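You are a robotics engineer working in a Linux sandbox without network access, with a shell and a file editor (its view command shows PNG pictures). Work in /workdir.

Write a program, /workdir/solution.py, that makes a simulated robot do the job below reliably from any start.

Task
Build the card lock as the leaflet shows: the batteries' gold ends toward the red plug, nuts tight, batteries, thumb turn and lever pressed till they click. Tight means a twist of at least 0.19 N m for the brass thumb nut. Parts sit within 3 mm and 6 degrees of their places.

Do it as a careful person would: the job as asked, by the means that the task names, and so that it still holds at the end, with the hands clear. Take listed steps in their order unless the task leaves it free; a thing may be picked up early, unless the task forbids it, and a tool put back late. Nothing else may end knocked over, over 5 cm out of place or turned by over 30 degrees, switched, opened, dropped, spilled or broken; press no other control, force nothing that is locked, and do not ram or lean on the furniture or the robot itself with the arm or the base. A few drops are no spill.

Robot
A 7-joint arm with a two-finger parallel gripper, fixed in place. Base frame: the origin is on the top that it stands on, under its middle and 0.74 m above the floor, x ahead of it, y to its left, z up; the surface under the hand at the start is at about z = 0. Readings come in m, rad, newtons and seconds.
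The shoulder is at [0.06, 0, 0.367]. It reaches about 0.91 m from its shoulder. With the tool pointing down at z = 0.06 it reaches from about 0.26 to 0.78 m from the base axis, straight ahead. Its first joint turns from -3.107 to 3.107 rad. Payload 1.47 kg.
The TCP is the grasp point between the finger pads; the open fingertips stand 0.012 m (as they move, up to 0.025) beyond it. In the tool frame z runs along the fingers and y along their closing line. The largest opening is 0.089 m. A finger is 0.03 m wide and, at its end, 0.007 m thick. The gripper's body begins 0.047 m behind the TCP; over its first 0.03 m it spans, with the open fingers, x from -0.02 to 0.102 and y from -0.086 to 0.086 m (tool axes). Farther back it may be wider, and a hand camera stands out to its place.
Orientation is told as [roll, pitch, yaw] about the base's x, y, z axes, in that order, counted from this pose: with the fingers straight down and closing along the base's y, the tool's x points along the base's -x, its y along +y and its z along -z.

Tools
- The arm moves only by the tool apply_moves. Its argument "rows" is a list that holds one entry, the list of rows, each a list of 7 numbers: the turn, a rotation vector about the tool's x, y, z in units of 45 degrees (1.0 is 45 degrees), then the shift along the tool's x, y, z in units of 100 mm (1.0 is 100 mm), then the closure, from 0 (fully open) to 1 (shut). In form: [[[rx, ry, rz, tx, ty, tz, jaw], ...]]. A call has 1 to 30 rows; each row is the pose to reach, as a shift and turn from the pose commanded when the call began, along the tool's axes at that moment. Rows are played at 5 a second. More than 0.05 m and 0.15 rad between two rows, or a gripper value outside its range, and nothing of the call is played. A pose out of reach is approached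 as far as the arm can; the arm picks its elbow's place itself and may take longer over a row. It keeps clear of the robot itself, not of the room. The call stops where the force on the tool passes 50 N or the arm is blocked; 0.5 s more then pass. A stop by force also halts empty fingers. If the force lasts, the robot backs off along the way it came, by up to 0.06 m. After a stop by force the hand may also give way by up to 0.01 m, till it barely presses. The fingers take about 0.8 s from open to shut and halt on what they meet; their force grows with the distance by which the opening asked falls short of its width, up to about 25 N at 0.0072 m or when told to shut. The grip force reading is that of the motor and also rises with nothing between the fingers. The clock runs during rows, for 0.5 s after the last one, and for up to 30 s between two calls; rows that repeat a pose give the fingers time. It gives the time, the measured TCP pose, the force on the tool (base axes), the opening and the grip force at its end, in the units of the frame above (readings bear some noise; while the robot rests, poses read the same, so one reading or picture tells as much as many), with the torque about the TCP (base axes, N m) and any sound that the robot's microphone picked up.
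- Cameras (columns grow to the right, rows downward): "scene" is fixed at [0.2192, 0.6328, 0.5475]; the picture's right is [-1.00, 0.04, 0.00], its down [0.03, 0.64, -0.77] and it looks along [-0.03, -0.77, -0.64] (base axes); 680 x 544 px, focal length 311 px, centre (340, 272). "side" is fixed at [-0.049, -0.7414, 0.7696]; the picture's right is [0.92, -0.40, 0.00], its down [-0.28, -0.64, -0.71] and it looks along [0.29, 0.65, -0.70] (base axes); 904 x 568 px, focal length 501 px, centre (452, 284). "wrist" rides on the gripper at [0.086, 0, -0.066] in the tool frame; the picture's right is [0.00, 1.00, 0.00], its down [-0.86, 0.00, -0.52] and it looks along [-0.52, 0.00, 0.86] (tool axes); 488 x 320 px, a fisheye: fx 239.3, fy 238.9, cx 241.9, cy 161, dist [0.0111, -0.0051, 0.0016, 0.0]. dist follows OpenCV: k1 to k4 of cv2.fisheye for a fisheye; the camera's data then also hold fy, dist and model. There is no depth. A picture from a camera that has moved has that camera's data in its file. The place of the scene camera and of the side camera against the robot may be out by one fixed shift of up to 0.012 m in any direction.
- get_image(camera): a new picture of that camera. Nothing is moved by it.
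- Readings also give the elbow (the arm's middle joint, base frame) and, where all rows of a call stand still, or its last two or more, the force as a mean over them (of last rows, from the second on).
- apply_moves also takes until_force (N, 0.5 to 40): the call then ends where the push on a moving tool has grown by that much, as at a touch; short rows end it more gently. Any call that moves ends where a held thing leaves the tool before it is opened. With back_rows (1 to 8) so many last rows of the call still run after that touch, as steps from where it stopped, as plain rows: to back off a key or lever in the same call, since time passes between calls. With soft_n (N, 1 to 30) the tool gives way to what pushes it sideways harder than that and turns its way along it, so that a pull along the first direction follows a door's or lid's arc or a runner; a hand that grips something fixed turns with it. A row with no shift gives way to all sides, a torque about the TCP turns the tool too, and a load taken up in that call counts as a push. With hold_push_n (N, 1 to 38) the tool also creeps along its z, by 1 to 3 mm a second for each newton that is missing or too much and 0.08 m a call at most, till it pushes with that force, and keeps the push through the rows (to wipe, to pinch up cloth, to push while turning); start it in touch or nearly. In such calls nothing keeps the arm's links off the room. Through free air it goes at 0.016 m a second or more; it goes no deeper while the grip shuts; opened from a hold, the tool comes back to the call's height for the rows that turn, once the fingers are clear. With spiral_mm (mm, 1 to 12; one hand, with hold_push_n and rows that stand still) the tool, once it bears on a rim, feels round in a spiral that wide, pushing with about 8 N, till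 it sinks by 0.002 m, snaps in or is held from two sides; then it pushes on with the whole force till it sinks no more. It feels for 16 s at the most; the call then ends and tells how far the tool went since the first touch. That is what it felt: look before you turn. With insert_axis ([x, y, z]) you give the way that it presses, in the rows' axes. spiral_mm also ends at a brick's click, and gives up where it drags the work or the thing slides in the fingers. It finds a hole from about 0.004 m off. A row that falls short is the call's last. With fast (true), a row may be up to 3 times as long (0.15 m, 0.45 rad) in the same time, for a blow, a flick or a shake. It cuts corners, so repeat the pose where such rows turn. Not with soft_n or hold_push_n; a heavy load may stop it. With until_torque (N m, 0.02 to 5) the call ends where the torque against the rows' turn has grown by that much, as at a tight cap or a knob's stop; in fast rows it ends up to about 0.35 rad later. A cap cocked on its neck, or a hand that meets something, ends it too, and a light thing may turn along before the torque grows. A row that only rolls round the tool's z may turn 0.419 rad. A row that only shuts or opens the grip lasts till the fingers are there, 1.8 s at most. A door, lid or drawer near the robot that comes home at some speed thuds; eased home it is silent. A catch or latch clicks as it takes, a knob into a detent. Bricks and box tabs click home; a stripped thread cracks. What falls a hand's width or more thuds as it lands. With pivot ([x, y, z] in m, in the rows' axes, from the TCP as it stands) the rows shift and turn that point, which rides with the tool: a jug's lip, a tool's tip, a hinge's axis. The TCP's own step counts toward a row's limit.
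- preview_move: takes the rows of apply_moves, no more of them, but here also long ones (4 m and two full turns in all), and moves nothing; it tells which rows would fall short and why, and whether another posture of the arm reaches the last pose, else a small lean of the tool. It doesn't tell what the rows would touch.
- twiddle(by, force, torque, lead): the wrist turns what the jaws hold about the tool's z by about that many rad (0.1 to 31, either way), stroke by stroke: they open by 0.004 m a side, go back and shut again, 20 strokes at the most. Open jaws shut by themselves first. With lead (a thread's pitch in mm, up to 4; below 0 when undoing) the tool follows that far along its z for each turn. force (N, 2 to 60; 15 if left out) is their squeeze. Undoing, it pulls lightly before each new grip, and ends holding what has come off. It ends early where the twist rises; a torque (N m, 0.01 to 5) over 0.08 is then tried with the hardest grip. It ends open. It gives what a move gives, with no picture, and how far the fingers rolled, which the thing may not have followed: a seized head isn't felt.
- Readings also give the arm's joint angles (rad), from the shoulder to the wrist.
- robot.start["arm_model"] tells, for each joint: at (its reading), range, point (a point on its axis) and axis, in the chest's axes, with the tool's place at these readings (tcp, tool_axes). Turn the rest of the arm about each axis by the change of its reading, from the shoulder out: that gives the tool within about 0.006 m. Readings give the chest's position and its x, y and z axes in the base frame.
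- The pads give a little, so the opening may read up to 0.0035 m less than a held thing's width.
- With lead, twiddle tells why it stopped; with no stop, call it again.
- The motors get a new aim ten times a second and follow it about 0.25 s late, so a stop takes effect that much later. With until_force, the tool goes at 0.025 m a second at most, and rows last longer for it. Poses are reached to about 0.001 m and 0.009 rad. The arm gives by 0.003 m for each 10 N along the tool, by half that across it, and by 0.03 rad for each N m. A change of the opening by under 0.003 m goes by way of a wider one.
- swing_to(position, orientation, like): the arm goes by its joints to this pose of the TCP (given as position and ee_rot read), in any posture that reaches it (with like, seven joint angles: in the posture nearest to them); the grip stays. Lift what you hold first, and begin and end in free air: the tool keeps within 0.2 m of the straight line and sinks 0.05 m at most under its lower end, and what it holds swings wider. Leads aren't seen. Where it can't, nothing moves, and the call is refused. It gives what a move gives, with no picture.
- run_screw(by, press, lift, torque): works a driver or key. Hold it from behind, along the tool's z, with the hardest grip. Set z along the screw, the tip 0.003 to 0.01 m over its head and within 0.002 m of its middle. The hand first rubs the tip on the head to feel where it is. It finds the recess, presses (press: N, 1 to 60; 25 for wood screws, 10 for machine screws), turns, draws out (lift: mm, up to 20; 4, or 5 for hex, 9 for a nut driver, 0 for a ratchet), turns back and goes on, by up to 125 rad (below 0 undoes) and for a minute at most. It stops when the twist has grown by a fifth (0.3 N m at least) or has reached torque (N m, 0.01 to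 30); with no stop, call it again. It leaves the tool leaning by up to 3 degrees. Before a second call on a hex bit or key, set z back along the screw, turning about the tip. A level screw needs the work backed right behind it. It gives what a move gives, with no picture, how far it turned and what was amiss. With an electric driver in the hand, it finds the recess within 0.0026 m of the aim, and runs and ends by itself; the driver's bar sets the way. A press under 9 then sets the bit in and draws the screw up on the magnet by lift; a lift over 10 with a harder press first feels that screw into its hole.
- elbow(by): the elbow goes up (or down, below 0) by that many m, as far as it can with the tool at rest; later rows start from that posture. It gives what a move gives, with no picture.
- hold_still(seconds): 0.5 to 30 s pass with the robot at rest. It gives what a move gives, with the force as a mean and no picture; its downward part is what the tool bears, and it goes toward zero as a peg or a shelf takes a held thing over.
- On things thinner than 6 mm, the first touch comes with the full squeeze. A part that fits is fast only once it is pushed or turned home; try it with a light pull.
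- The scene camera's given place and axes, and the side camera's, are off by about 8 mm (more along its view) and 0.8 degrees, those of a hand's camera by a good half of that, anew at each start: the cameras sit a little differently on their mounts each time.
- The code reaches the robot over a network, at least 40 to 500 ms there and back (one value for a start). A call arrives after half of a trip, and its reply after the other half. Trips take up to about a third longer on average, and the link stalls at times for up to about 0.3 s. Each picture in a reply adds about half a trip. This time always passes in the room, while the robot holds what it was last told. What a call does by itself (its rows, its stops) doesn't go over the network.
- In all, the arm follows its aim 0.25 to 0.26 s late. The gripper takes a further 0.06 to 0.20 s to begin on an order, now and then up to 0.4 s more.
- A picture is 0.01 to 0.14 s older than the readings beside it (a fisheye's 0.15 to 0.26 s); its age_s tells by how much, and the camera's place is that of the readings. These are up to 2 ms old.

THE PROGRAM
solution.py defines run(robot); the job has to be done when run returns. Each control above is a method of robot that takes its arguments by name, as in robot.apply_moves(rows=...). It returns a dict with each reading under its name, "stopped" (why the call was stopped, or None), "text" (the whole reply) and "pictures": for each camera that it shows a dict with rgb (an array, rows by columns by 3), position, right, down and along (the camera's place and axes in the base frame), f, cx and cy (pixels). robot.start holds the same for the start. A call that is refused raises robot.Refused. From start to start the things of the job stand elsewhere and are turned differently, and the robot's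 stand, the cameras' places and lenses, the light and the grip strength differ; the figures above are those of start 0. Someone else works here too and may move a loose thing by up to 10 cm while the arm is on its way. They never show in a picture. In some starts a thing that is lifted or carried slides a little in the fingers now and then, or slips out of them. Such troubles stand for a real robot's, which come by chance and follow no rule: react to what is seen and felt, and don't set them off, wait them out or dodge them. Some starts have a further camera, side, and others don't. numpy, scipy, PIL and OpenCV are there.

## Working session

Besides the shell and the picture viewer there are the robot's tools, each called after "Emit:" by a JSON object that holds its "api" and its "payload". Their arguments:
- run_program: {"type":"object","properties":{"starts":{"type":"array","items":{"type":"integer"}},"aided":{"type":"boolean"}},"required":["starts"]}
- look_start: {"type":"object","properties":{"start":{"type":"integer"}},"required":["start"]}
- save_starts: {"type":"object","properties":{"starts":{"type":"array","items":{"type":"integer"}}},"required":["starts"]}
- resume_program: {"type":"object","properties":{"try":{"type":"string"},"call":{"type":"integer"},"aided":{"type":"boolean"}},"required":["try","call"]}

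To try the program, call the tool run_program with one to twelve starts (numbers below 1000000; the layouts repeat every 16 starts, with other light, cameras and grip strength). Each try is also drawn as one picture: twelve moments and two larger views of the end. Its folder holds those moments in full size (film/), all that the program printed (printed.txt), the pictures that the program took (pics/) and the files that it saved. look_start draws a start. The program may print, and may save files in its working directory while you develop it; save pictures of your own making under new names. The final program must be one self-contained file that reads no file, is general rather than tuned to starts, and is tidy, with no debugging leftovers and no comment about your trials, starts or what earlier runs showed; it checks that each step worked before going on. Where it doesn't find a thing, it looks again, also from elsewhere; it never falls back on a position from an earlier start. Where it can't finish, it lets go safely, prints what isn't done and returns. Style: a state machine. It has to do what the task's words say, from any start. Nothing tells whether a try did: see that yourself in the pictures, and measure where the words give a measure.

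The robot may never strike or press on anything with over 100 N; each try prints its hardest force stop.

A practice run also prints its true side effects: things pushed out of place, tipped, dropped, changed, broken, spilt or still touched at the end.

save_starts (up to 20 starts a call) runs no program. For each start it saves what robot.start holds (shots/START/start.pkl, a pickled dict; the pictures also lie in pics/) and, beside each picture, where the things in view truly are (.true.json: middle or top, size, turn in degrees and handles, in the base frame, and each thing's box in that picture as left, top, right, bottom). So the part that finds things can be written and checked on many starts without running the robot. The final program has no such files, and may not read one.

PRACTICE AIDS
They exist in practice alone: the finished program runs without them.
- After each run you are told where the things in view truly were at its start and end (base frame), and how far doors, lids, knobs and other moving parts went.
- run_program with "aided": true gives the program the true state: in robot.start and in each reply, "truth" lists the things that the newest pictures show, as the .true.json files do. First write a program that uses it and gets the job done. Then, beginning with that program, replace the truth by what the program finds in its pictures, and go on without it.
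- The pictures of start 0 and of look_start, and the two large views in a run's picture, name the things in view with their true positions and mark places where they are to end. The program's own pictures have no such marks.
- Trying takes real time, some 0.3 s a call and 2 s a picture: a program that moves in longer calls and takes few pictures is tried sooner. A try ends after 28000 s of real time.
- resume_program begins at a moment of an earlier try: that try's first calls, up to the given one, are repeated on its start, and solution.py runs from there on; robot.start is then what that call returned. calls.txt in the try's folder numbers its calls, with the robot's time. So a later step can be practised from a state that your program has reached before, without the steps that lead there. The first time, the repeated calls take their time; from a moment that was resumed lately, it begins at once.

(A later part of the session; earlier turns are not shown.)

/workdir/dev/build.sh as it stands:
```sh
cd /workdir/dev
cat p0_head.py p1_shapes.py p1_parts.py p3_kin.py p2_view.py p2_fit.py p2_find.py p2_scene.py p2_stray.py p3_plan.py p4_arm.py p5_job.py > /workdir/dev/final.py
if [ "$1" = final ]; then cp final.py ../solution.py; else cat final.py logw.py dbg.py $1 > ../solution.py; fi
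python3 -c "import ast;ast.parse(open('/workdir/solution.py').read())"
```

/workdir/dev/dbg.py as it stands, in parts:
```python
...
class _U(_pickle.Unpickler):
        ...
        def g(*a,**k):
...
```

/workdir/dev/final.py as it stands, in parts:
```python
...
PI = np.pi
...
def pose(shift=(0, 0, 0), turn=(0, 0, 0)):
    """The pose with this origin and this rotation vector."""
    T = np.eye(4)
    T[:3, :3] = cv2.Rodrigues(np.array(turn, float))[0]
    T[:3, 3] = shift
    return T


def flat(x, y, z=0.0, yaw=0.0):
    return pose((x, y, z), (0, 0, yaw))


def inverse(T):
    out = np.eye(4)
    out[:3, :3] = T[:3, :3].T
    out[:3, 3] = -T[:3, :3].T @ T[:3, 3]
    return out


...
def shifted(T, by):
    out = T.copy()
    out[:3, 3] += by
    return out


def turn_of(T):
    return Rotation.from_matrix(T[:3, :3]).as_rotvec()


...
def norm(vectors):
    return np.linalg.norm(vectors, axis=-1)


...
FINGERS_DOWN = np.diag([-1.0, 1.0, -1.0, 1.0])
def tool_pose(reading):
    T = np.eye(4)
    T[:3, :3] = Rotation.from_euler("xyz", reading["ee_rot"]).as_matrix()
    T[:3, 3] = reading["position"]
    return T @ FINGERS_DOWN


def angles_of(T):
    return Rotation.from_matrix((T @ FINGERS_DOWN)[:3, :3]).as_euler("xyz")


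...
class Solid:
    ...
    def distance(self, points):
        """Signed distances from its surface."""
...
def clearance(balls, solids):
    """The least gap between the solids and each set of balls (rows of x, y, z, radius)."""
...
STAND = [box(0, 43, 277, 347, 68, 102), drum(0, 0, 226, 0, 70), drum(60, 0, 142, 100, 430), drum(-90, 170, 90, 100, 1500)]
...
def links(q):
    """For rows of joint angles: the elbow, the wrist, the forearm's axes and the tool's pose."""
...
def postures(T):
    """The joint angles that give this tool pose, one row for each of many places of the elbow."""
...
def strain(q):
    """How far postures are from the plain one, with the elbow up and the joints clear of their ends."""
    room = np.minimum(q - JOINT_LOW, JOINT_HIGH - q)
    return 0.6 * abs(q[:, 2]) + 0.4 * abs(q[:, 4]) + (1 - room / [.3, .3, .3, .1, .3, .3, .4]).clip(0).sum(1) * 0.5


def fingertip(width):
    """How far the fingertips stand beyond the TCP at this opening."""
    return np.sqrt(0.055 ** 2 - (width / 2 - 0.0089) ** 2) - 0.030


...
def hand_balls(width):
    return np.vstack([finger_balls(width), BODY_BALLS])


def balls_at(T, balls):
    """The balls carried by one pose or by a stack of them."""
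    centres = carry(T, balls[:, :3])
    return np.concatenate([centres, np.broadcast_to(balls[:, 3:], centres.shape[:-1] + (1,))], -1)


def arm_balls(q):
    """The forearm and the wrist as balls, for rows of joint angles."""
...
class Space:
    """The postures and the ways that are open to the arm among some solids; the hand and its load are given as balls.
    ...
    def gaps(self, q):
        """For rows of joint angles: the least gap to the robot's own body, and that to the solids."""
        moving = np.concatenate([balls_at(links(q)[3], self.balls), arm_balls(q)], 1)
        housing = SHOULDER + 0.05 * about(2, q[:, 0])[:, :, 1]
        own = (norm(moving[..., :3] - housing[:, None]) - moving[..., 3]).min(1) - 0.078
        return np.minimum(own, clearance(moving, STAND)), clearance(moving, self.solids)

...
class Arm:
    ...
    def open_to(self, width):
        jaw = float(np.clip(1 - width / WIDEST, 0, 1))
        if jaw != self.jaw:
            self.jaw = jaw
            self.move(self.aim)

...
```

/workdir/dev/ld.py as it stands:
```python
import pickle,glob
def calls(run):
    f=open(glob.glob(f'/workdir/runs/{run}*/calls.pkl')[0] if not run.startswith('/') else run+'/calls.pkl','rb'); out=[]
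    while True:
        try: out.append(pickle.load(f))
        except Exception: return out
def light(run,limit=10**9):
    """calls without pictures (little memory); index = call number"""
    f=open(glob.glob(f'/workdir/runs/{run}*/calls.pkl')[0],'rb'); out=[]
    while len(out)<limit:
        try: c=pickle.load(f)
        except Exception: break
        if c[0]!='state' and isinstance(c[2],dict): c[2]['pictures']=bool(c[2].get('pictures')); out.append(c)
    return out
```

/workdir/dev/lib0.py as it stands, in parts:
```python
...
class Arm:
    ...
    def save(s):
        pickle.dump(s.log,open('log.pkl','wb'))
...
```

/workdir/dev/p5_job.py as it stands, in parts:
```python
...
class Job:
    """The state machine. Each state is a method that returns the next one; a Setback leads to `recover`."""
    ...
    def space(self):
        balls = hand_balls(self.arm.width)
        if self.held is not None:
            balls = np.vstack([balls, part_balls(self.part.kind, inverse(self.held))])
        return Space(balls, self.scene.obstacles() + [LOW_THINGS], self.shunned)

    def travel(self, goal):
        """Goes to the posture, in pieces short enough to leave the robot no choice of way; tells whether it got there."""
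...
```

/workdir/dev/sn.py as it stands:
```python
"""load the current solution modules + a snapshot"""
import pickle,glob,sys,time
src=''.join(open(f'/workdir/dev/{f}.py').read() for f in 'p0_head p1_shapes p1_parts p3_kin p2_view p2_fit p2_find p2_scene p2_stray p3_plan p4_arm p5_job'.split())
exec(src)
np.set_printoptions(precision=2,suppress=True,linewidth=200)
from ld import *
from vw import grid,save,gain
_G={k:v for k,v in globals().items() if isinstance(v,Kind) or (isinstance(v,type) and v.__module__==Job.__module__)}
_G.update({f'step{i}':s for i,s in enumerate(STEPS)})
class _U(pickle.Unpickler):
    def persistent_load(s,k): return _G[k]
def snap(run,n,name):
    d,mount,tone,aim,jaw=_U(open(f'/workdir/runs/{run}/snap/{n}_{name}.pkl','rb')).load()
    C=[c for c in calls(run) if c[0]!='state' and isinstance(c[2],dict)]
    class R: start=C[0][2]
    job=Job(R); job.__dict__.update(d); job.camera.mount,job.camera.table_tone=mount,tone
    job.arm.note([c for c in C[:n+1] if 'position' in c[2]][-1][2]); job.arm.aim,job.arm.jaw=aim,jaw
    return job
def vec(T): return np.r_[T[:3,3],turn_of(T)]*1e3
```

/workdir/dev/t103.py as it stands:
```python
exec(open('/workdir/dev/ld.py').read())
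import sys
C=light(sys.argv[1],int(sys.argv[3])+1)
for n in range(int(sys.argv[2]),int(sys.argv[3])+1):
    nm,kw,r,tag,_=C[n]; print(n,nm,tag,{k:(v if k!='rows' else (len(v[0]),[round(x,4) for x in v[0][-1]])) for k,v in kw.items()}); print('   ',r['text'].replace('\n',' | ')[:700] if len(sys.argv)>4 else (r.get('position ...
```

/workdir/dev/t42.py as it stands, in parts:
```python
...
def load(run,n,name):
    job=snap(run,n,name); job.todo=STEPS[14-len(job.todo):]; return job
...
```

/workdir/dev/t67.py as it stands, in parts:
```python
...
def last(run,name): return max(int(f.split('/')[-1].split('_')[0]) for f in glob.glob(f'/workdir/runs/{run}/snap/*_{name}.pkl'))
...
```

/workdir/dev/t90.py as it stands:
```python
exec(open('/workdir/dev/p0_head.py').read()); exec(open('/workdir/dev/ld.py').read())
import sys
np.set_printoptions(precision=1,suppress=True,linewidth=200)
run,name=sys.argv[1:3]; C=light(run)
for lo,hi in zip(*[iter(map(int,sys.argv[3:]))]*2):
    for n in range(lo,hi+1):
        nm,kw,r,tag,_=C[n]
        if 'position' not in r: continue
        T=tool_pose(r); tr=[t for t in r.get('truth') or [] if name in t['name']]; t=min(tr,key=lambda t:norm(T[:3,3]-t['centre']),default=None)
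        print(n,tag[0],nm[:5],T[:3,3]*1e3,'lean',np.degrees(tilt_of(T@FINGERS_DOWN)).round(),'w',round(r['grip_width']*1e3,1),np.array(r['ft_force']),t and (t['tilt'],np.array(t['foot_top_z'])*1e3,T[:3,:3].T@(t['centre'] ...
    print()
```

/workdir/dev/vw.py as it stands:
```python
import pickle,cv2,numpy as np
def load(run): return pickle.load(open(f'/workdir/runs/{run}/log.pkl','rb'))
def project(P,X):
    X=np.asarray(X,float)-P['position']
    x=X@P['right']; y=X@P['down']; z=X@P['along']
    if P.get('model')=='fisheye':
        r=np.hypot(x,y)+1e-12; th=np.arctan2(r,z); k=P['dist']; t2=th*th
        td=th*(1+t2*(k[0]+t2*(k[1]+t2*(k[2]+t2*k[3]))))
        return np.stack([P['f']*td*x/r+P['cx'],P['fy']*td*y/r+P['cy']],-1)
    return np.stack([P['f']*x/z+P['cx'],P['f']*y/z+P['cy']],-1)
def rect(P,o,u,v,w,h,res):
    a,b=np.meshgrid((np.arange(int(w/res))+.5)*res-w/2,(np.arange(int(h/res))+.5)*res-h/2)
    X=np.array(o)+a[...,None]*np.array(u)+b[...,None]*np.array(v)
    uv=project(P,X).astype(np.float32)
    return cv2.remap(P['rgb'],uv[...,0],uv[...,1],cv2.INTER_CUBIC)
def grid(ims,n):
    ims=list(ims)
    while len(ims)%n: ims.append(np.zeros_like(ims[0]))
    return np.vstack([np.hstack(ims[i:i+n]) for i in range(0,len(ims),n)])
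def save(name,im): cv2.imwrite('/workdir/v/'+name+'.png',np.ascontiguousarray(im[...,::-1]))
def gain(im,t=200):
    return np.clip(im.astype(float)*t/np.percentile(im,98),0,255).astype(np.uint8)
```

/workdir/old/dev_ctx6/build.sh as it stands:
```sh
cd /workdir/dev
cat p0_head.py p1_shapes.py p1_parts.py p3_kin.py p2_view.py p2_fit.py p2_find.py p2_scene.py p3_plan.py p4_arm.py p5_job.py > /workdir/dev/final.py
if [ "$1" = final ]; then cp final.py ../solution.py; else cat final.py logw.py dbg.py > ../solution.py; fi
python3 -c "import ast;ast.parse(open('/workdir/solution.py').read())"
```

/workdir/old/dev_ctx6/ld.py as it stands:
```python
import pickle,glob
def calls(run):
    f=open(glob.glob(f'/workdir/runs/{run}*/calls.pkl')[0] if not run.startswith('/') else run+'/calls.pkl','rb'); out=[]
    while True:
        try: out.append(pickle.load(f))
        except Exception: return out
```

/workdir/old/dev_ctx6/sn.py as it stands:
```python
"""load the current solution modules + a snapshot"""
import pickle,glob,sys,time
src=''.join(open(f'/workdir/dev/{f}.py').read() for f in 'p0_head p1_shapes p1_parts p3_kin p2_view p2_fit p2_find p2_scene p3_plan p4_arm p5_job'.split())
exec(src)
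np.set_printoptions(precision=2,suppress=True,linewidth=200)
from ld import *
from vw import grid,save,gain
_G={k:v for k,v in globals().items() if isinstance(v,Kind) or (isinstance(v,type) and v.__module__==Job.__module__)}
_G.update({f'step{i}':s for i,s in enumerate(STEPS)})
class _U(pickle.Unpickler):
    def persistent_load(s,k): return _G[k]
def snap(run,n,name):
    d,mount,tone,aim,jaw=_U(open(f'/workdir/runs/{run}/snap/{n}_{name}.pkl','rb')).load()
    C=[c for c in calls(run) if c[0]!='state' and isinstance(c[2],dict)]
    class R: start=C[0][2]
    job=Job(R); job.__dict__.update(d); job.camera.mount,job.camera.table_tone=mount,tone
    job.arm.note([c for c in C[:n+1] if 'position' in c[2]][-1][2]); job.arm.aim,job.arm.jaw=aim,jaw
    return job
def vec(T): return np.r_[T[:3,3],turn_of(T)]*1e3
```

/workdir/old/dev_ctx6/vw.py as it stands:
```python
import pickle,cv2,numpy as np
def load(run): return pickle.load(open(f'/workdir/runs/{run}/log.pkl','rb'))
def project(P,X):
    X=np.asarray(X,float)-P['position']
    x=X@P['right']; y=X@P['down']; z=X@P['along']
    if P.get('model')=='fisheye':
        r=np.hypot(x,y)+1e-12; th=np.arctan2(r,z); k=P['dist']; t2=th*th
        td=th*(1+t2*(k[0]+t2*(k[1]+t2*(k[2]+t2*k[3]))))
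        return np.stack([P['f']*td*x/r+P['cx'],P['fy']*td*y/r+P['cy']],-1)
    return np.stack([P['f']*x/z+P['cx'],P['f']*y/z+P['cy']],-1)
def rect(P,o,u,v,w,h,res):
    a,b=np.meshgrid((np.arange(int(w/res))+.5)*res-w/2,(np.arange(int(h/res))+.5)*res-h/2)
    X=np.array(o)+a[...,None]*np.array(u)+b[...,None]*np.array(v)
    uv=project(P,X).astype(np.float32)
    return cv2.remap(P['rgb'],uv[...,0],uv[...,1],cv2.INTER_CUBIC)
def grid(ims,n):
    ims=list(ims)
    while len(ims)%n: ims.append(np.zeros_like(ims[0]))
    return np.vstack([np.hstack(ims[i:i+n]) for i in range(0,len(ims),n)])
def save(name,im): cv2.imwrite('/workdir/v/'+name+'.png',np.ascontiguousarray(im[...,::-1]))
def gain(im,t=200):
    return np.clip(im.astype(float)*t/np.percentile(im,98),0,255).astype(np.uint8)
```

```bash
cd /workdir/dev; timeout 200 python3 t90.py 034_start135 battery 72 82; timeout 100 python3 t103.py 034_start135 105 113 v | cut -c1-420; timeout 200 python3 t90.py 034_start130 battery 83 92
```

```text
72 approach hold_ [206.8 -36.7  75.9] lean 40.0 w 59.9 [-0.1  0.3  0. ] (0, array([ 0., 14.]), array([-8.7,  1.3, 82.6])) 
74 approach apply [199.4 -30.7  64.2] lean 40.0 w 59.9 [-0.1  0.5 -0.2] (0, array([ 0., 14.]), array([-8.7,  0.8, 67.5])) 
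75 approach apply [189.6 -21.5  49.9] lean 40.0 w 59.9 [ 0.  -0.5 -0.4] (0, array([ 0., 14.]), array([-9.7,  0.4, 47.9])) 
76 approach hold_ [189.8 -21.7  49.9] lean 40.0 w 59.9 [-0.1  0.2 -0.1] (0, array([ 0., 14.]), array([-9.4,  0.4, 48.1])) 
78 approach apply [180.8 -13.8  31.9] lean 40.0 w 59.9 [-0.3  0.1 -0.4] (0, array([ 0., 14.]), array([-7.1,  0.2, 26.6])) 
79 approach apply [177.4 -11.2  30. ] lean 40.0 w 59.9 [ 1.2 -0.3  1. ] (0, array([ 0., 14.]), array([-8.9,  0.6, 22.5])) 
80 take apply [178.1 -12.1  30.8] lean 40.0 w 50.3 [ 0.5 -0.7  4.1] (1, array([ 0., 14.]), array([-8.5,  0.6, 23.8])) 
81 take apply [178.8 -13.   35. ] lean 40.0 w 0.0 [ 0.  -0.1 -0.1] (150, array([-2., 17.]), array([ 9.1, -1.3, 44.1])) 
82 recover apply [178.8 -13.1  35. ] lean 40.0 w 59.8 [-1.1 -0.1  0. ] (156, array([-2., 16.]), array([ 9.7, -2. , 44.6])) 

105 get_image ('inspect', 'battery', 1) {'camera': 'wrist'}
    taken
106 apply_moves ('choose', 'battery', 1) {'rows': (2, [0.0, 0.0, 0.0, 0.0, 0.0, 0.0, 0.3207])}
    time: 226.1 | position: [0.2125, 0.0461, 0.1583] | ee_rot: [0.0, 0.55, 0.611] | ft_force: [0.7, -0.1, 0.3] | mean force: [-0.04, 0.04, 0.18] | wrist_torque: [-0.01, 0.04, 0.01] | grip_width: 0.0599 | grip_force: 0.1 | joint angles: [0.079, -0.264, 0.367, 2.857, -0.014, 1.07, 2.948] | elbow: [0.0308, 0.0172, 0.6611] | joints allow a turn about the tool's z of: [0.175, -6.109] | chest position: [-0.0, -0.0001, 0.36
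107 swing_to ('choose', 'battery', 1) {'position': [0.23123989041811455, 0.07871435053206952, 0.12214290490938992], 'orientation': [0.7170980024747684, -0.21873927090865264, 1.6710737948184868], 'like': [0.7631503997854036, 0.17330928077684687, -0.5581983238561637, 2.637424559065596, 0.3437121184143432, 1.1100222498918122, 1.2907159763313607]}
    time: 230.5 | position: [0.2315, 0.0785, 0.1218] | ee_rot: [0.716, -0.218, 1.674] | ft_force: [-0.5, 0.6, -0.2] | wrist_torque: [-0.02, 0.0, 0.02] | grip_width: 0.0599 | grip_force: 0.0 | joint angles: [0.717, 0.169, -0.513, 2.637, 0.335, 1.105, 1.297] | elbow: [0.1464, 0.0431, 0.646] | chest position: [-0.0, -0.0001, 0.367] | chest axes: [[1.0, 0.0, 0.0], [0.0, 1.0, 0.0], [0.0, 0.0, 1.0]]
108 swing_to ('choose', 'battery', 1) {'position': [0.38993066748525085, 0.006764218479486595, 0.16511199058916398], 'orientation': [0.0019467964844746, -0.30817096006235234, 2.937511257843922], 'like': [1.4473007995708072, 0.6106185615536938, -1.4833966477123275, 2.417849118131191, 0.7014242368286864, 1.1500444997836243, -0.36656804733727855]}
    time: 233.2 | position: [0.3908, 0.0061, 0.1654] | ee_rot: [0.003, -0.309, 2.939] | ft_force: [-0.8, 0.5, 0.2] | wrist_torque: [0.0, 0.02, 0.01] | grip_width: 0.0599 | grip_force: 0.1 | joint angles: [1.438, 0.572, -1.471, 2.419, 0.667, 1.127, -0.342] | elbow: [0.1337, 0.1534, 0.6117] | chest position: [-0.0, -0.0001, 0.367] | chest axes: [[1.0, 0.0, 0.0], [0.0, 1.0, 0.0], [0.0, 0.0, 1.0]]
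109 swing_to ('choose', 'battery', 1) {'position': [0.2376396631111939, 0.0036419575669860427, 0.11511199059103117], 'orientation': [0.0019467964855772735, -0.3081709600527369, 2.9375112578366305], 'like': [2.0722159698196947, 0.5388985519014313, -1.8761105725510225, 2.9548002649885, 0.7959414243870131, 0.8925704500089353, -0.4014792899408288]}
    time: 235.2 | position: [0.2374, 0.0026, 0.1153] | ee_rot: [0.002, -0.307, 2.938] | ft_force: [-0.2, -0.4, 0.1] | wrist_torque: [0.05, -0.03, -0.03] | grip_width: 0.0599 | grip_force: 0.0 | joint angles: [2.056, 0.56, -1.857, 2.953, 0.817, 0.906, -0.421] | elbow: [0.039, 0.1491, 0.6229] | chest position: [-0.0, -0.0001, 0.367] | chest axes: [[1.0, 0.0, 0.0], [0.0, 1.0, 0.0], [0.0, 0.0, 1.0]]
110 apply_moves ('choose', 'battery', 1) {'rows': (4, [0.0, 0.0, 0.0, -0.1213, 0.0007, -0.3812, 0.3207]), 'until_force': 6.0}
    time: 237.9 | position: [0.2384, 0.0031, 0.1556] | ee_rot: [0.002, -0.309, 2.938] | ft_force: [-0.4, 0.1, -0.6] | wrist_torque: [-0.02, 0.02, 0.0] | grip_width: 0.0599 | grip_force: 0.1 | joint angles: [2.187, 0.756, -2.056, 2.932, 0.754, 1.145, -0.419] | elbow: [-0.0079, 0.1728, 0.5957] | joints allow a turn about the tool's z of: [3.84, -2.967] | chest position: [-0.0, -0.0001, 0.367] | chest axes: [[1.0, 0.0, 
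111 swing_to ('choose', 'battery', 1) {'position': [0.2376396631111939, 0.0036419575669860427, 0.11511199059103117], 'orientation': [0.0019467964855772735, -0.3081709600527369, 2.9375112578366305], 'like': [2.0722159698196947, 0.5388985519014313, -1.8761105725510225, 2.9548002649885, 0.7959414243870131, 0.8925704500089353, -0.4014792899408288]}
    time: 239.4 | position: [0.2382, 0.0035, 0.1151] | ee_rot: [0.002, -0.311, 2.938] | ft_force: [0.4, -0.4, 0.6] | wrist_torque: [0.01, -0.01, 0.0] | grip_width: 0.0599 | grip_force: 0.0 | joint angles: [2.04, 0.567, -1.84, 2.946, 0.826, 0.916, -0.426] | elbow: [0.0385, 0.152, 0.6201] | chest position: [-0.0, -0.0001, 0.367] | chest axes: [[1.0, 0.0, 0.0], [0.0, 1.0, 0.0], [0.0, 0.0, 1.0]]
112 apply_moves ('choose', 'battery', 1) {'rows': (4, [0.0, 0.0, 0.0, -0.1213, 0.0007, -0.3812, 0.3207]), 'until_force': 6.0}
    time: 242.3 | position: [0.2384, 0.0031, 0.1553] | ee_rot: [0.002, -0.309, 2.938] | ft_force: [-0.8, -0.1, 0.6] | wrist_torque: [-0.02, -0.01, 0.0] | grip_width: 0.0599 | grip_force: 0.0 | joint angles: [2.18, 0.761, -2.046, 2.932, 0.761, 1.148, -0.426] | elbow: [-0.0075, 0.179, 0.5948] | joints allow a turn about the tool's z of: [3.84, -2.967] | chest position: [-0.0, -0.0001, 0.367] | chest axes: [[1.0, 0.0, 0
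113 swing_to ('choose', 'battery', 1) {'position': [0.2376396631111939, 0.0036419575669860427, 0.11511199059103117], 'orientation': [0.0019467964855772735, -0.3081709600527369, 2.9375112578366305], 'like': [2.0722159698196947, 0.5388985519014313, -1.8761105725510225, 2.9548002649885, 0.7959414243870131, 0.8925704500089353, -0.4014792899408288]}
    time: 243.7 | position: [0.2376, 0.0036, 0.1154] | ee_rot: [0.002, -0.31, 2.939] | ft_force: [0.0, -0.9, 1.1] | wrist_torque: [0.01, -0.01, -0.01] | grip_width: 0.0599 | grip_force: 0.1 | joint angles: [2.049, 0.567, -1.848, 2.948, 0.822, 0.916, -0.424] | elbow: [0.0407, 0.1531, 0.6213] | chest position: [-0.0, -0.0001, 0.367] | chest axes: [[1.0, 0.0, 0.0], [0.0, 1.0, 0.0], [0.0, 0.0, 1.0]]
83 choose swing [168.6 -57.6  85.1] lean 17.0 w 58.8 [ 0.   0.1 -0.7] (0, array([ 0., 14.]), array([ 6.2,  1.1, 79.8])) 
84 approach hold_ [168.8 -57.8  85.2] lean 17.0 w 58.8 [-0.4  0.4 -0.8] (0, array([ 0., 14.]), array([ 5.9,  0.8, 80. ])) 
86 approach apply [163.9 -57.8  71. ] lean 17.0 w 58.8 [ 0.7  0.1 -0.4] (0, array([ 0., 14.]), array([ 6.4,  0.7, 65. ])) 
87 approach apply [157.7 -57.3  52.6] lean 17.0 w 58.8 [-0.6  0.7  0.2] (0, array([ 0., 14.]), array([ 7. ,  1. , 45.6])) 
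88 approach hold_ [157.9 -57.4  52.6] lean 17.0 w 58.8 [-0.8  0.5  0.2] (0, array([ 0., 14.]), array([ 6.8,  0.8, 45.6])) 
90 approach apply [158.  -57.3  49.7] lean 17.0 w 58.8 [ 0.  -0.1  1.1] (0, array([ 0., 14.]), array([ 5.8,  1. , 42.9])) 
91 recover apply [158.  -57.3  49.6] lean 17.0 w 64.9 [-0.5 -0.1  0.2] (0, array([ 0., 14.]), array([ 5.8,  1. , 42.8])) 
92 recover apply [172.8 -58.2  97.1] lean 17.0 w 64.9 [-0.1  0.  -0.3] (0, array([ 0., 14.]), array([ 6.2,  0.6, 92.5])) 
```

```bash
cd /workdir/dev; cat logw.py ld.py; cat t96.py; cat t106.py
```

```text
import pickle as _pickle, time as _time
np.set_printoptions(precision=2,suppress=True,linewidth=200)
class Logged:
    """dev only: records every call"""
    def __init__(s,robot):
        s._r=robot; s.start=robot.start; s.Refused=robot.Refused; s.tag=''; s.n=0
        s.f=open('calls.pkl','wb'); _pickle.dump(('start',{},dict(robot.start),'',0),s.f); s.truth=robot.start.get('truth')
    def __getattr__(s,name):
        fn=getattr(s._r,name)
        def call(**kw):
            t=_time.time()
            try: r=fn(**kw)
            except s._r.Refused as e:
                _pickle.dump((name,kw,str(e),s.tag,_time.time()-t),s.f); s.f.flush(); raise
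            s.n+=1
            if r.get('truth') is not None and r.get('pictures'): s.truth=r['truth']
            _pickle.dump((name,kw,dict(r),s.tag,_time.time()-t),s.f); s.f.flush()
            return r
        return call
import pickle,glob
def calls(run):
    f=open(glob.glob(f'/workdir/runs/{run}*/calls.pkl')[0] if not run.startswith('/') else run+'/calls.pkl','rb'); out=[]
    while True:
        try: out.append(pickle.load(f))
        except Exception: return out
def light(run,limit=10**9):
    """calls without pictures (little memory); index = call number"""
    f=open(glob.glob(f'/workdir/runs/{run}*/calls.pkl')[0],'rb'); out=[]
    while len(out)<limit:
        try: c=pickle.load(f)
        except Exception: break
        if c[0]!='state' and isinstance(c[2],dict): c[2]['pictures']=bool(c[2].get('pictures')); out.append(c)
    return out
import pickle,glob,sys,os
out=[]
for d in sorted(glob.glob('/workdir/runs/0[23][0-9]_start*')):
    if not os.path.exists(d+'/calls.pkl') or int(d.split('/')[-1][:3])<int(sys.argv[1]): continue
    f=open(d+'/calls.pkl','rb'); n=-1; last=None
    while True:
        try: c=pickle.load(f)
        except Exception: break
        if c[0]=='state': continue
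        if isinstance(c[2],dict):
            n+=1
            if 'joint angles' in c[2] and c[0]!='get_image':
                r=c[2]; msg=[v for k,v in r.items() if 'out of reach' in k]
                out.append((d.split('/')[-1],n,c[0],c[3] and c[3][0],r['joint angles'],r['grip_width'],msg[0] if msg else '',c[1].get('like'),last and last['joint angles'],r['time']-(last['time'] if last else 0))); last=r
        else: out.append((d.split('/')[-1],n,c[0],c[3] and c[3][0],None,last['grip_width'],'REFUSED '+str(c[2]),c[1].get('like'),last['joint angles'],0))
pickle.dump(out,open('/workdir/dev/moves.pkl','wb')); print(len(out))
exec(open('/workdir/dev/tw.py').read())
M=pickle.load(open('/workdir/dev/moves.pkl','rb')); last=None
for run,n,call,st,q,w,msg,like,q0,dt in M:
    if msg and not msg.startswith('REF'):
        if st=='recover' and last==run: continue
        last=run
        T0,T=links(np.array([q0,q]))[3]; print(run[:3],run[9:],n,st[:6],np.round(q0,1),np.round(q,1),(T0[:3,3]*1e3).round(),(T[:3,3]*1e3).round(),round(np.degrees(tilt_of(T@FINGERS_DOWN))),msg.split(':')[1][:24],msg.split('short by')[-1])
```

```bash
cd /workdir/dev; cat > t109.py <<'E'
exec(open('/workdir/dev/sn.py').read())
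for run in sys.argv[1:]:
  n=-1
  for c in calls(run):
    if c[0]=='state': continue
    if isinstance(c[2],dict):
        n+=1; last=c[2] if 'joint angles' in c[2] else last; msg=[v for k,v in c[2].items() if 'out of reach' in k]
        if msg:
            q=np.array([last['joint angles']]); w=last['grip_width']; T=tool_pose(last); B=balls_at(T,hand_balls(w)); 
            print(n,msg[0][-70:],q,T[:3,3]*1e3,np.degrees(angles_of(T)),[(round(g.min()*1e3,1),B[g.argmin()]*1e3,hand_balls(w)[g.argmin()]*1e3) for g in [s.distance(B[:,:3])-B[:,3] for s in STAND[:3]]],Space(hand_balls(w),[],[]).gaps(q)[0]*1e3)
    else:
        q=np.array([c[1]['like']]); w=last['grip_width']; T=links(q)[3][0]; B=np.vstack([balls_at(T,hand_balls(w)),arm_balls(q)[0]])
        print(n,'REF',c[2][:200],q,T[:3,3]*1e3,np.degrees(angles_of(T)),[(round(g.min()*1e3,1),g.argmin()-len(B)) for g in [s.distance(B[:,:3])-B[:,3] for s in STAND[:3]]],Space(hand_balls(w),[],[]).gaps(q)[0]*1e3)
E
timeout 300 python3 t109.py 034_start130 034_start135
```

```text
90  2: the arm would meet the robot's body; short by 0.005 m and 0.0 rad) [[-0.71  0.49  0.63  2.81  2.21 -0.38 -2.27]] [158.  -57.3  49.7] [ -0.11 -17.02 178.19] [(np.float64(7.0), array([150.51, -92.5 ,  63.04,   6.  ]), array([-10.  ,  35.4 , -10.96,   6.  ])), (np.float64(27.0), array([141.51, -23.83,  36.8 ,   3.5 ]), array([-13.  , -32.9 ,  17.54,   3.5 ])), (np.float64(8.3), array([147.22, -57.2 , 178.49,  25.  ]), array([ -48.,    0., -120.,   25.]))] [6.96]
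108 REF it found no way there; nothing moved [[ 2.11  0.54 -1.74  3.09  1.04  0.8  -0.51]] [187.65   2.62  85.11] [  0.11 -17.66 168.31] [(np.float64(21.6), np.int64(-64)), (np.float64(49.3), np.int64(-64)), (np.float64(14.7), np.int64(-2))] [7.11]
109 REF it found no way there; nothing moved [[ 2.11  0.54 -1.74  3.09  1.04  0.8  -0.51]] [187.65   2.62  85.11] [  0.11 -17.66 168.31] [(np.float64(21.6), np.int64(-64)), (np.float64(49.3), np.int64(-64)), (np.float64(14.7), np.int64(-2))] [7.11]
111 REF it found no way there; nothing moved [[ 2.11  0.54 -1.74  3.09  1.04  0.8  -0.51]] [187.65   2.62  85.11] [  0.11 -17.66 168.31] [(np.float64(21.6), np.int64(-64)), (np.float64(49.3), np.int64(-64)), (np.float64(14.7), np.int64(-2))] [7.11]
111 REF it found no way there; nothing moved [[ 2.11  0.54 -1.74  3.09  1.04  0.8  -0.51]] [187.65   2.62  85.11] [  0.11 -17.66 168.31] [(np.float64(21.6), np.int64(-64)), (np.float64(49.3), np.int64(-64)), (np.float64(14.7), np.int64(-2))] [7.11]
113 REF it found no way there; nothing moved [[ 2.11  0.54 -1.74  3.09  1.04  0.8  -0.51]] [187.65   2.62  85.11] [  0.11 -17.66 168.31] [(np.float64(21.6), np.int64(-64)), (np.float64(49.3), np.int64(-64)), (np.float64(14.7), np.int64(-2))] [7.11]
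```

```bash
cd /workdir/dev; cat > probe.py <<'E'

def run(robot):
    job=Job(robot); arm=job.arm; rng=np.random.default_rng(1); out=[]; t0=_time.time()
    def rows_for(Ts,jaw):
        return [[[*(turn_of(inverse(arm.aim)@T)/(PI/4)).tolist(),*((inverse(arm.aim)@T)[:3,3]/0.1).tolist(),jaw] for T in Ts]]
    for yaw in (PI,PI-0.7,PI+0.7,PI/2,-PI/2,0.0):
      for flip in (1,-1):
        home=flat(0.25,-0.07,0.13,yaw)@FINGERS_DOWN
        sp=job.space(); Q=postures(home); Q=Q[(abs(Q[:,4])>1.5)==(flip>0)]
        Q=Q[sp.gaps(Q)[0]>0.012] if len(Q) else Q
        if not len(Q): continue
        q=Q[strain(Q).argmin()]
        if not job.travel(q): print('no way',yaw,flip); continue
        for w in (0,0.06):
            arm.open_to(w)
            for k in range(45):
                R=pose(turn=(rng.normal(0,0.25),rng.uniform(-0.1,0.55),0))@flat(0,0,0,yaw+rng.normal(0,0.2))@FINGERS_DOWN
                tip=np.array([0.12,rng.uniform(-0.16,0.02),rng.uniform(0.003,0.03)])
                B=shifted(R,tip-R[:3,2]*fingertip(w)); A=shifted(B,(0.11,0,0))
                r=robot.preview_move(rows=rows_for([A,B],arm.jaw))
                out.append((A,B,w,arm.q,r['text']))
        _pickle.dump(out,open('probe.pkl','wb'))
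    print(len(out),_time.time()-t0)
    for o in out[:3]: print(o[-1])
E
bash build.sh probe.py
```

```text
(no output)
```

Emit:
{"api": "run_program", "payload": {"starts": [130], "aided": true}}

```text
start 130: the program ran to its end; ended at 213 s after 1143 calls; force stops 0; side effects: none; picture: runs/035_start130/film.png
truly, at the start (base frame, m): square spindle middle [0.186, -0.46, 0.027], turned -90.0 degrees; brass cam middle [0.168, -0.547, 0.006], turned 172.0 degrees; motor unit middle [0.104, -0.462, 0.009], turned 103.0 degrees; reader board middle [0.069, 0.245, 0.007], turned 142.0 degrees; battery holder middle [0.179, 0.079, 0.009], turned -92.0 degrees; lock cover middle [0.383, -0.198, 0.014], turned -92.0 degrees; blue battery middle [0.226, 0.112, 0.007], turned 125.0 degrees; blue battery middle [0.372, 0.003, 0.007], turned -157.0 degrees; blue battery middle [0.151, -0.058, 0.007], turned -126.0 degrees; blue battery middle [0.436, 0.107, 0.007], turned -61.0 degrees; brass thumb nut middle [0.222, 0.257, 0.007], turned -37.0 degrees; brass thumb nut middle [0.363, -0.5, 0.007], turned -143.0 degrees; thumb turn middle [0.133, -0.361, 0.014], turned 74.0 degrees; lever handle middle [0.47, -0.57, 0.02], turned -100.0 degrees; leaflet middle [0.538, -0.215, 0.133], turned -90.0 degrees
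truly, at the end (base frame, m): square spindle middle [0.186, -0.46, 0.027], turned -90.0 degrees; brass cam middle [0.168, -0.547, 0.006], turned 172.0 degrees; motor unit middle [0.104, -0.462, 0.009], turned 103.0 degrees; reader board middle [0.069, 0.245, 0.007], turned 142.0 degrees; battery holder middle [0.179, 0.079, 0.009], turned -92.0 degrees; lock cover middle [0.383, -0.198, 0.014], turned -92.0 degrees; blue battery middle [0.226, 0.112, 0.007], turned 125.0 degrees; blue battery middle [0.372, 0.003, 0.007], turned -157.0 degrees; blue battery middle [0.151, -0.058, 0.007], turned -126.0 degrees; blue battery middle [0.436, 0.107, 0.007], turned -61.0 degrees; brass thumb nut middle [0.222, 0.257, 0.007], turned -37.0 degrees; brass thumb nut middle [0.363, -0.5, 0.007], turned -143.0 degrees; thumb turn middle [0.133, -0.361, 0.014], turned 74.0 degrees; lever handle middle [0.47, -0.57, 0.02], turned -100.0 degrees; leaflet middle [0.538, -0.215, 0.133], turned -90.0 degrees
1080 454.41495752334595
would fall short: row 2 (row 2: the arm would meet the robot's body; short by 0.021 m and 0.0 rad; no clear posture reaches the last pose from here)
would fall short: row 2 (row 2: the arm would meet the robot's body; short by 0.009 m and 0.0 rad; no clear posture reaches the last pose from here; it does with the tool turned by [-0.017, 0.262, 0.035] rad about the base axes)
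would fall short: row 2 (row 2: the arm would meet the robot's body; short by 0.05 m and 0.0 rad; no clear posture reaches the last pose from here)
```

```bash
cd /workdir/dev; cat > t110.py <<'E'
exec(open('/workdir/dev/sn.py').read())
import re,collections
P=pickle.load(open('/workdir/runs/035_start130/probe.pkl','rb'))
print(collections.Counter(re.sub(r'-?[\d.]+','#',p[-1])[:110] for p in P).most_common(8))
D=[]
for A,B,w,q,text in P:
    m=re.match(r"would fall short: row 2 \(row 2: the arm would meet the robot's body; short by ([\d.]+) m and ([\d.]+) rad",text)
    if m and float(m[2])<0.02: D.append((shifted(B,(float(m[1]),0,0)),w,np.array(q),float(m[1])))
print(len(D)); rows=[]
for T,w,q,s in D:
    H=hand_balls(w); Bl=balls_at(T,H); G=np.array([s_.distance(Bl[:,:3])-Bl[:,3] for s_ in STAND[:3]])
    i,j=np.unravel_index(G.argmin(),G.shape); rows.append((G.min()*1e3,i,j,w,*H[j]*1e3))
rows=np.array(rows)
for key in sorted({(int(r[1]),round(r[3],2),round(r[4]),round(abs(r[5])),round(r[6]),round(r[7])) for r in rows}):
    g=np.array([r[0] for r in rows if (int(r[1]),round(r[3],2),round(r[4]),round(abs(r[5])),round(r[6]),round(r[7]))==key])
    if len(g)>3: print(key,len(g),np.percentile(g,[0,10,50,90,100]).round(1))
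pickle.dump(D,open('probeD.pkl','wb'))
E
timeout 300 python3 t110.py
```

```text
[("would fall short: row # (row #: the arm would meet the robot's body; short by # m and # rad; no clear posture ", 1002), ("would fall short: row #, # (row #: the arm would meet the robot's body; short by # m and # rad; no clear postu", 43), ('every row is in reach', 17), ('would fall short: row #, # (row #: joint # at its end (# is at the shoulder); short by # m and # rad; no clear', 8), ('would fall short: row # (row #: joint #, # at its end (# is at the shoulder); short by # m and # rad; no clear', 4), ('would fall short: row #, # (row #: joint #, # at its end (# is at the shoulder); short by # m and # rad; no cl', 2), ('would fall short: row # (row #: joint # at its end (# is at the shoulder); short by # m and # rad; no clear po', 2), ('would fall short: row #, # (row #: joint #, # at its end (# is at the shoulder); short by # m and # rad; anoth', 1)]
1002
(0, np.float64(0.0), -48, 0, -120, 25) 4 [-1.9  3.2 16.3 18.2 18.6]
(0, np.float64(0.0), -6, 10, -22, 10) 12 [-1.3 -1.2  1.1  8.7 11.2]
(0, np.float64(0.0), -6, 44, -41, 9) 184 [-6.3 -2.7 -0.1  3.1 38.2]
(0, np.float64(0.0), -4, 26, -37, 16) 55 [-7.9 -5.3 -0.1  8.3 13. ]
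(0, np.float64(0.0), 4, 26, -37, 16) 14 [-7.8 -0.7  4.6  6.6 10. ]
(0, np.float64(0.0), 6, 10, -22, 10) 7 [-0.8  0.5  3.6  6.7  8.8]
(0, np.float64(0.0), 6, 44, -41, 9) 71 [-5.4 -0.9  0.2  4.3 28.4]
(0, np.float64(0.0), 93, 0, -79, 25) 13 [-10.5  -9.6  -5.9   4.    7.7]
(0, np.float64(0.06), -48, 0, -120, 25) 6 [-10.9  -4.3  13.6  22.   25.2]
(0, np.float64(0.06), -10, 36, -11, 6) 13 [-1.9 -1.4  0.8  4.   9.4]
(0, np.float64(0.06), -10, 36, -1, 6) 6 [-0.8 -0.6  0.4  8.7 11.6]
(0, np.float64(0.06), -6, 40, -25, 10) 6 [-2.3 -1.4  0.8  2.3  3. ]
(0, np.float64(0.06), -6, 69, -53, 9) 82 [-8.2 -2.9 -1.   1.2 34.4]
(0, np.float64(0.06), -4, 56, -40, 16) 151 [-9.5 -7.6 -4.2  2.  14.8]
(0, np.float64(0.06), 0, 20, -70, 20) 22 [ 3.3  3.7  6.2  9.  13. ]
(0, np.float64(0.06), 0, 46, -66, 20) 13 [-6.  -3.  -0.   5.8  6.3]
(0, np.float64(0.06), 4, 56, -40, 16) 41 [-9.2 -7.6 -2.8  4.6  7.3]
(0, np.float64(0.06), 6, 69, -53, 9) 44 [-4.1 -2.   0.2  4.4 17.1]
(0, np.float64(0.06), 93, 0, -79, 25) 23 [-11.9  -9.8  -0.1   6.   11.3]
(2, np.float64(0.0), -48, 0, -145, 25) 15 [-4.8 -3.7  2.9 18.6 27. ]
(2, np.float64(0.0), -48, 0, -120, 25) 29 [-2.   0.1  8.1 13.5 23.9]
(2, np.float64(0.0), 0, 46, -145, 38) 48 [-22.3 -16.3  -5.7   8.1  28.3]
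(2, np.float64(0.0), 93, 0, -79, 25) 39 [-7.8 -3.3  0.8  4.1  4.9]
(2, np.float64(0.06), -48, 0, -145, 25) 8 [-5.4 -5.2  5.  26.3 29.1]
(2, np.float64(0.06), -48, 0, -120, 25) 32 [-2.9 -1.   7.3 13.8 18.8]
(2, np.float64(0.06), 0, 46, -145, 38) 14 [-8.2 -4.  -1.6 32.  42.9]
(2, np.float64(0.06), 93, 0, -79, 25) 31 [-8.3 -2.9  0.5  4.4  6. ]
```

```bash
cd /workdir/dev; cat > t111.py <<'E'
exec(open('/workdir/dev/sn.py').read())
D=pickle.load(open('probeD.pkl','rb'))
import matplotlib; matplotlib.use('Agg')
E
python3 -c "import matplotlib" 2>&1; cat > t111.py <<'E'
exec(open('/workdir/dev/sn.py').read())
D=pickle.load(open('probeD.pkl','rb'))
# the plate's front top / bottom edges seen in the tool frame: nothing of the hand can lie beyond them. carve the hand's shape.
import cv2
ims=[]
for wsel in (0,0.06):
    g=np.stack(np.meshgrid(np.arange(-100,141,2.),np.arange(-110,111,2.),np.arange(-200,41,2.),indexing='ij'),-1)*1e-3
    cnt=np.zeros(g.shape[:3],np.int16); pts=g.reshape(-1,3).astype(np.float32); c=np.zeros(len(pts),np.int16)
    for T,w,q,s in D:
        if w!=wsel: continue
        P=pts@T[:3,:3].T.astype(np.float32)+T[:3,3].astype(np.float32)
        c+=(P[:,0]<0.1385)&(P[:,2]>0.068)&(P[:,2]<0.102)&(P[:,1]>-0.1305)
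    cnt=c.reshape(g.shape[:3]); keep=cnt<=1
    keep&=keep[:,::-1]
    H=hand_balls(wsel)*1e3
    for ax,(name,sl) in enumerate((('x-z',keep.any(1)),('y-z',keep.any(0)))):
        im=np.repeat((sl.T*120+100).astype(np.uint8)[...,None],3,2); im=cv2.resize(im,None,fx=4,fy=4,interpolation=cv2.INTER_NEAREST).copy()
        for b in H: cv2.circle(im,(int((b[ax]+(100,110)[ax])*2+2),int((b[2]+200)*2+2)),int(b[3]*2),(255,0,0),1)
        ims.append(cv2.copyMakeBorder(im,0,0,0,484-im.shape[1],cv2.BORDER_CONSTANT))
save('a',grid(ims,2))
E
timeout 500 python3 t111.py
```

```text
Traceback (most recent call last):
  File "<string>", line 1, in <module>
    import matplotlib
ModuleNotFoundError: No module named 'matplotlib'
```

View /workdir/v/a.png

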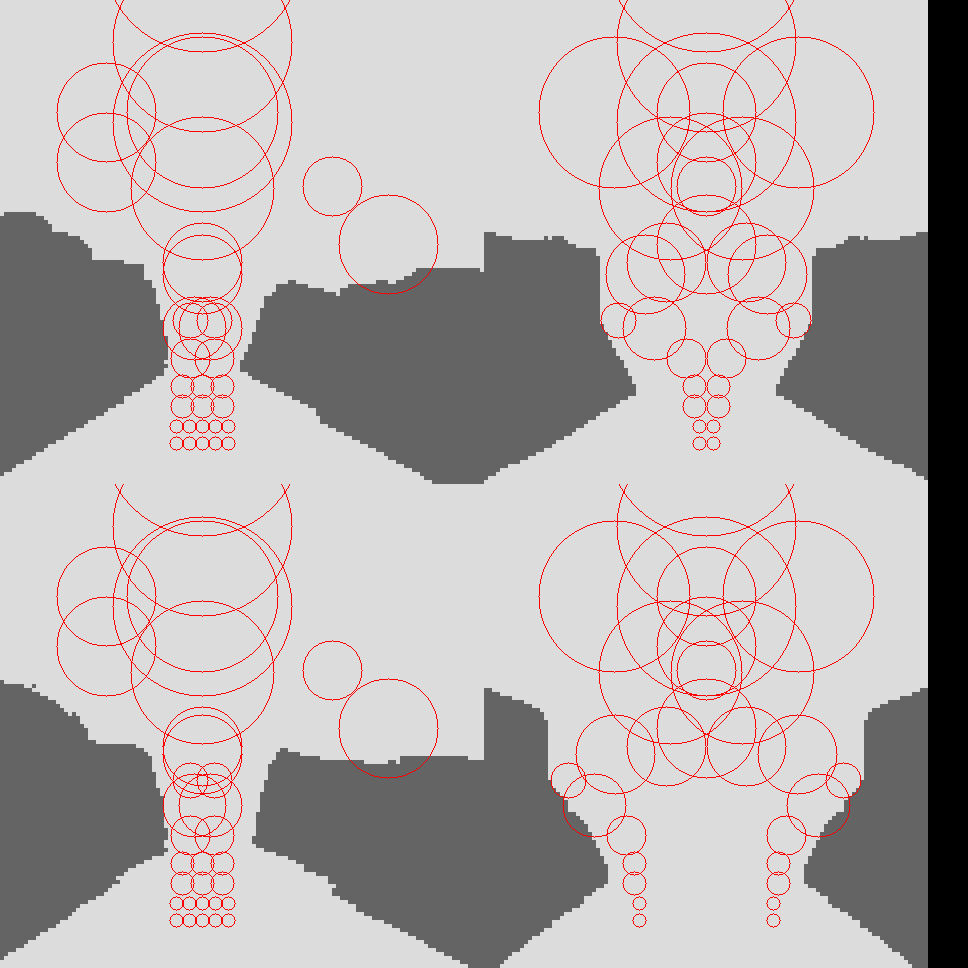

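```bash
cd /workdir/dev; cat > t112.py <<'E'
exec(open('/workdir/dev/sn.py').read())
from scipy.optimize import least_squares
D=pickle.load(open('probeD.pkl','rb'))
T=np.array([d[0] for d in D]); W=np.array([d[1] for d in D]); Q=[]
for t,w,q,s in D:
    P=postures(t); Q.append(P[norm(P-q).argmin()] if len(P) else q*np.nan)
Q=np.array(Q); ok=np.isfinite(Q).all(1); Q[~ok]=0
armgap=np.where(ok,clearance(arm_balls(Q),STAND),1)
H0={w:hand_balls(w) for w in (0,0.06)}
hg=np.array([clearance(balls_at(t,H0[w]),STAND) for t,w in zip(T,W)])
print(ok.sum(),np.percentile(hg*1e3,[1,5,25,50,75,95,99]))
for i in np.argsort(-hg)[:40:2]: print(round(hg[i]*1e3),round(armgap[i]*1e3),W[i],(T[i,:3,3]*1e3).round(),np.degrees(angles_of(T[i])).round(),Q[i],D[i][3])
E
timeout 500 python3 t112.py
```

```text
1002 [-11.5   -7.68  -2.74  -0.11   2.62  12.43  25.71]
43 43 0.06 [231.   5.  46.] [  -9.    4. -149.] [-2.42 -0.86  2.07  2.95 -1.39 -0.91  0.51] 0.11
34 28 0.06 [230. -51.  38.] [  9.   7. 142.] [ 2.12 -1.07 -2.12  2.98  1.18 -1.18 -0.54] 0.11
29 17 0.06 [228. -38.  39.] [ 16.  13. 148.] [ 2.58 -0.99 -2.27  2.97  1.22 -1.17 -0.26] 0.109
28 49 0.0 [ 217. -152.   50.] [  2.  -9. -78.] [-2.65 -1.22  1.91  2.96 -1.14 -1.13 -1.17] 0.098
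27 12 0.0 [ 217. -103.   36.] [  4.   7. 147.] [ 1.64 -1.09 -2.12  3.03  1.   -1.15 -0.99] 0.098
26 37 0.0 [224. -28.  47.] [  -9.    8. -146.] [-2.62 -0.99  2.06  2.97 -1.35 -1.08  0.19] 0.105
25 9 0.06 [205. -78.  41.] [   7.   -2. -169.] [ 1.79 -1.06 -2.09  3.05  1.12 -1.14 -1.66] 0.085
24 32 0.0 [217.   3.  34.] [ -5.  -5. 151.] [ 1.86 -1.11 -1.98  3.    1.26 -0.93 -0.93] 0.096
22 33 0.0 [205. -76.  34.] [  -3.    2. -152.] [-2.67 -1.08  2.05  2.98 -1.24 -1.05  0.19] 0.085
21 31 0.06 [ 178. -158.   34.] [  5.   2. 164.] [ 1.27 -1.01 -2.08  2.98  1.1  -1.01 -1.73] 0.058
19 18 0.0 [229. -22.  46.] [   2.    3. -178.] [ 1.9  -1.16 -1.99  3.05  1.14 -1.16 -1.34] 0.11
19 36 0.06 [183. -32.  24.] [-21. -11. 176.] [ 0.85 -0.94 -2.22  2.93 -1.49  0.81  0.33] 0.06
19 33 0.0 [215. -16.  53.] [  -3.   -2. -177.] [ 1.84 -0.99 -1.87  3.02  1.39 -0.91 -1.52] 0.094
18 12 0.0 [ 205. -101.   33.] [  0.   5. 130.] [ 1.52 -1.13 -2.11  3.04  1.02 -1.14 -0.82] 0.086
17 83 0.06 [228. -29.  26.] [ 22.   6. 177.] [ 1.27  0.7  -0.5   2.75  2.64 -0.   -1.73] 0.11
16 28 0.0 [ 165. -151.   34.] [  0.   2. 143.] [ 1.19 -0.93 -2.06  3.    1.14 -0.89 -1.45] 0.046
15 18 0.06 [202. -22.  49.] [ 14.   7. 147.] [ 2.43 -1.02 -2.11  3.02  1.33 -1.15 -0.37] 0.081
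14 81 0.06 [166.  22.  33.] [ 14. -18. 177.] [ 2.6  -1.07 -2.12  2.8   1.7  -0.96 -1.17] 0.04
14 33 0.06 [205. -26.  41.] [  4.  -4. 161.] [ 1.97 -1.1  -2.    2.99  1.33 -1.07 -1.06] 0.083
14 21 0.0 [171. -37.  46.] [  20.  -25. -173.] [ 0.58  0.22 -0.47  3.04 -0.71  0.41  0.61] 0.043
```

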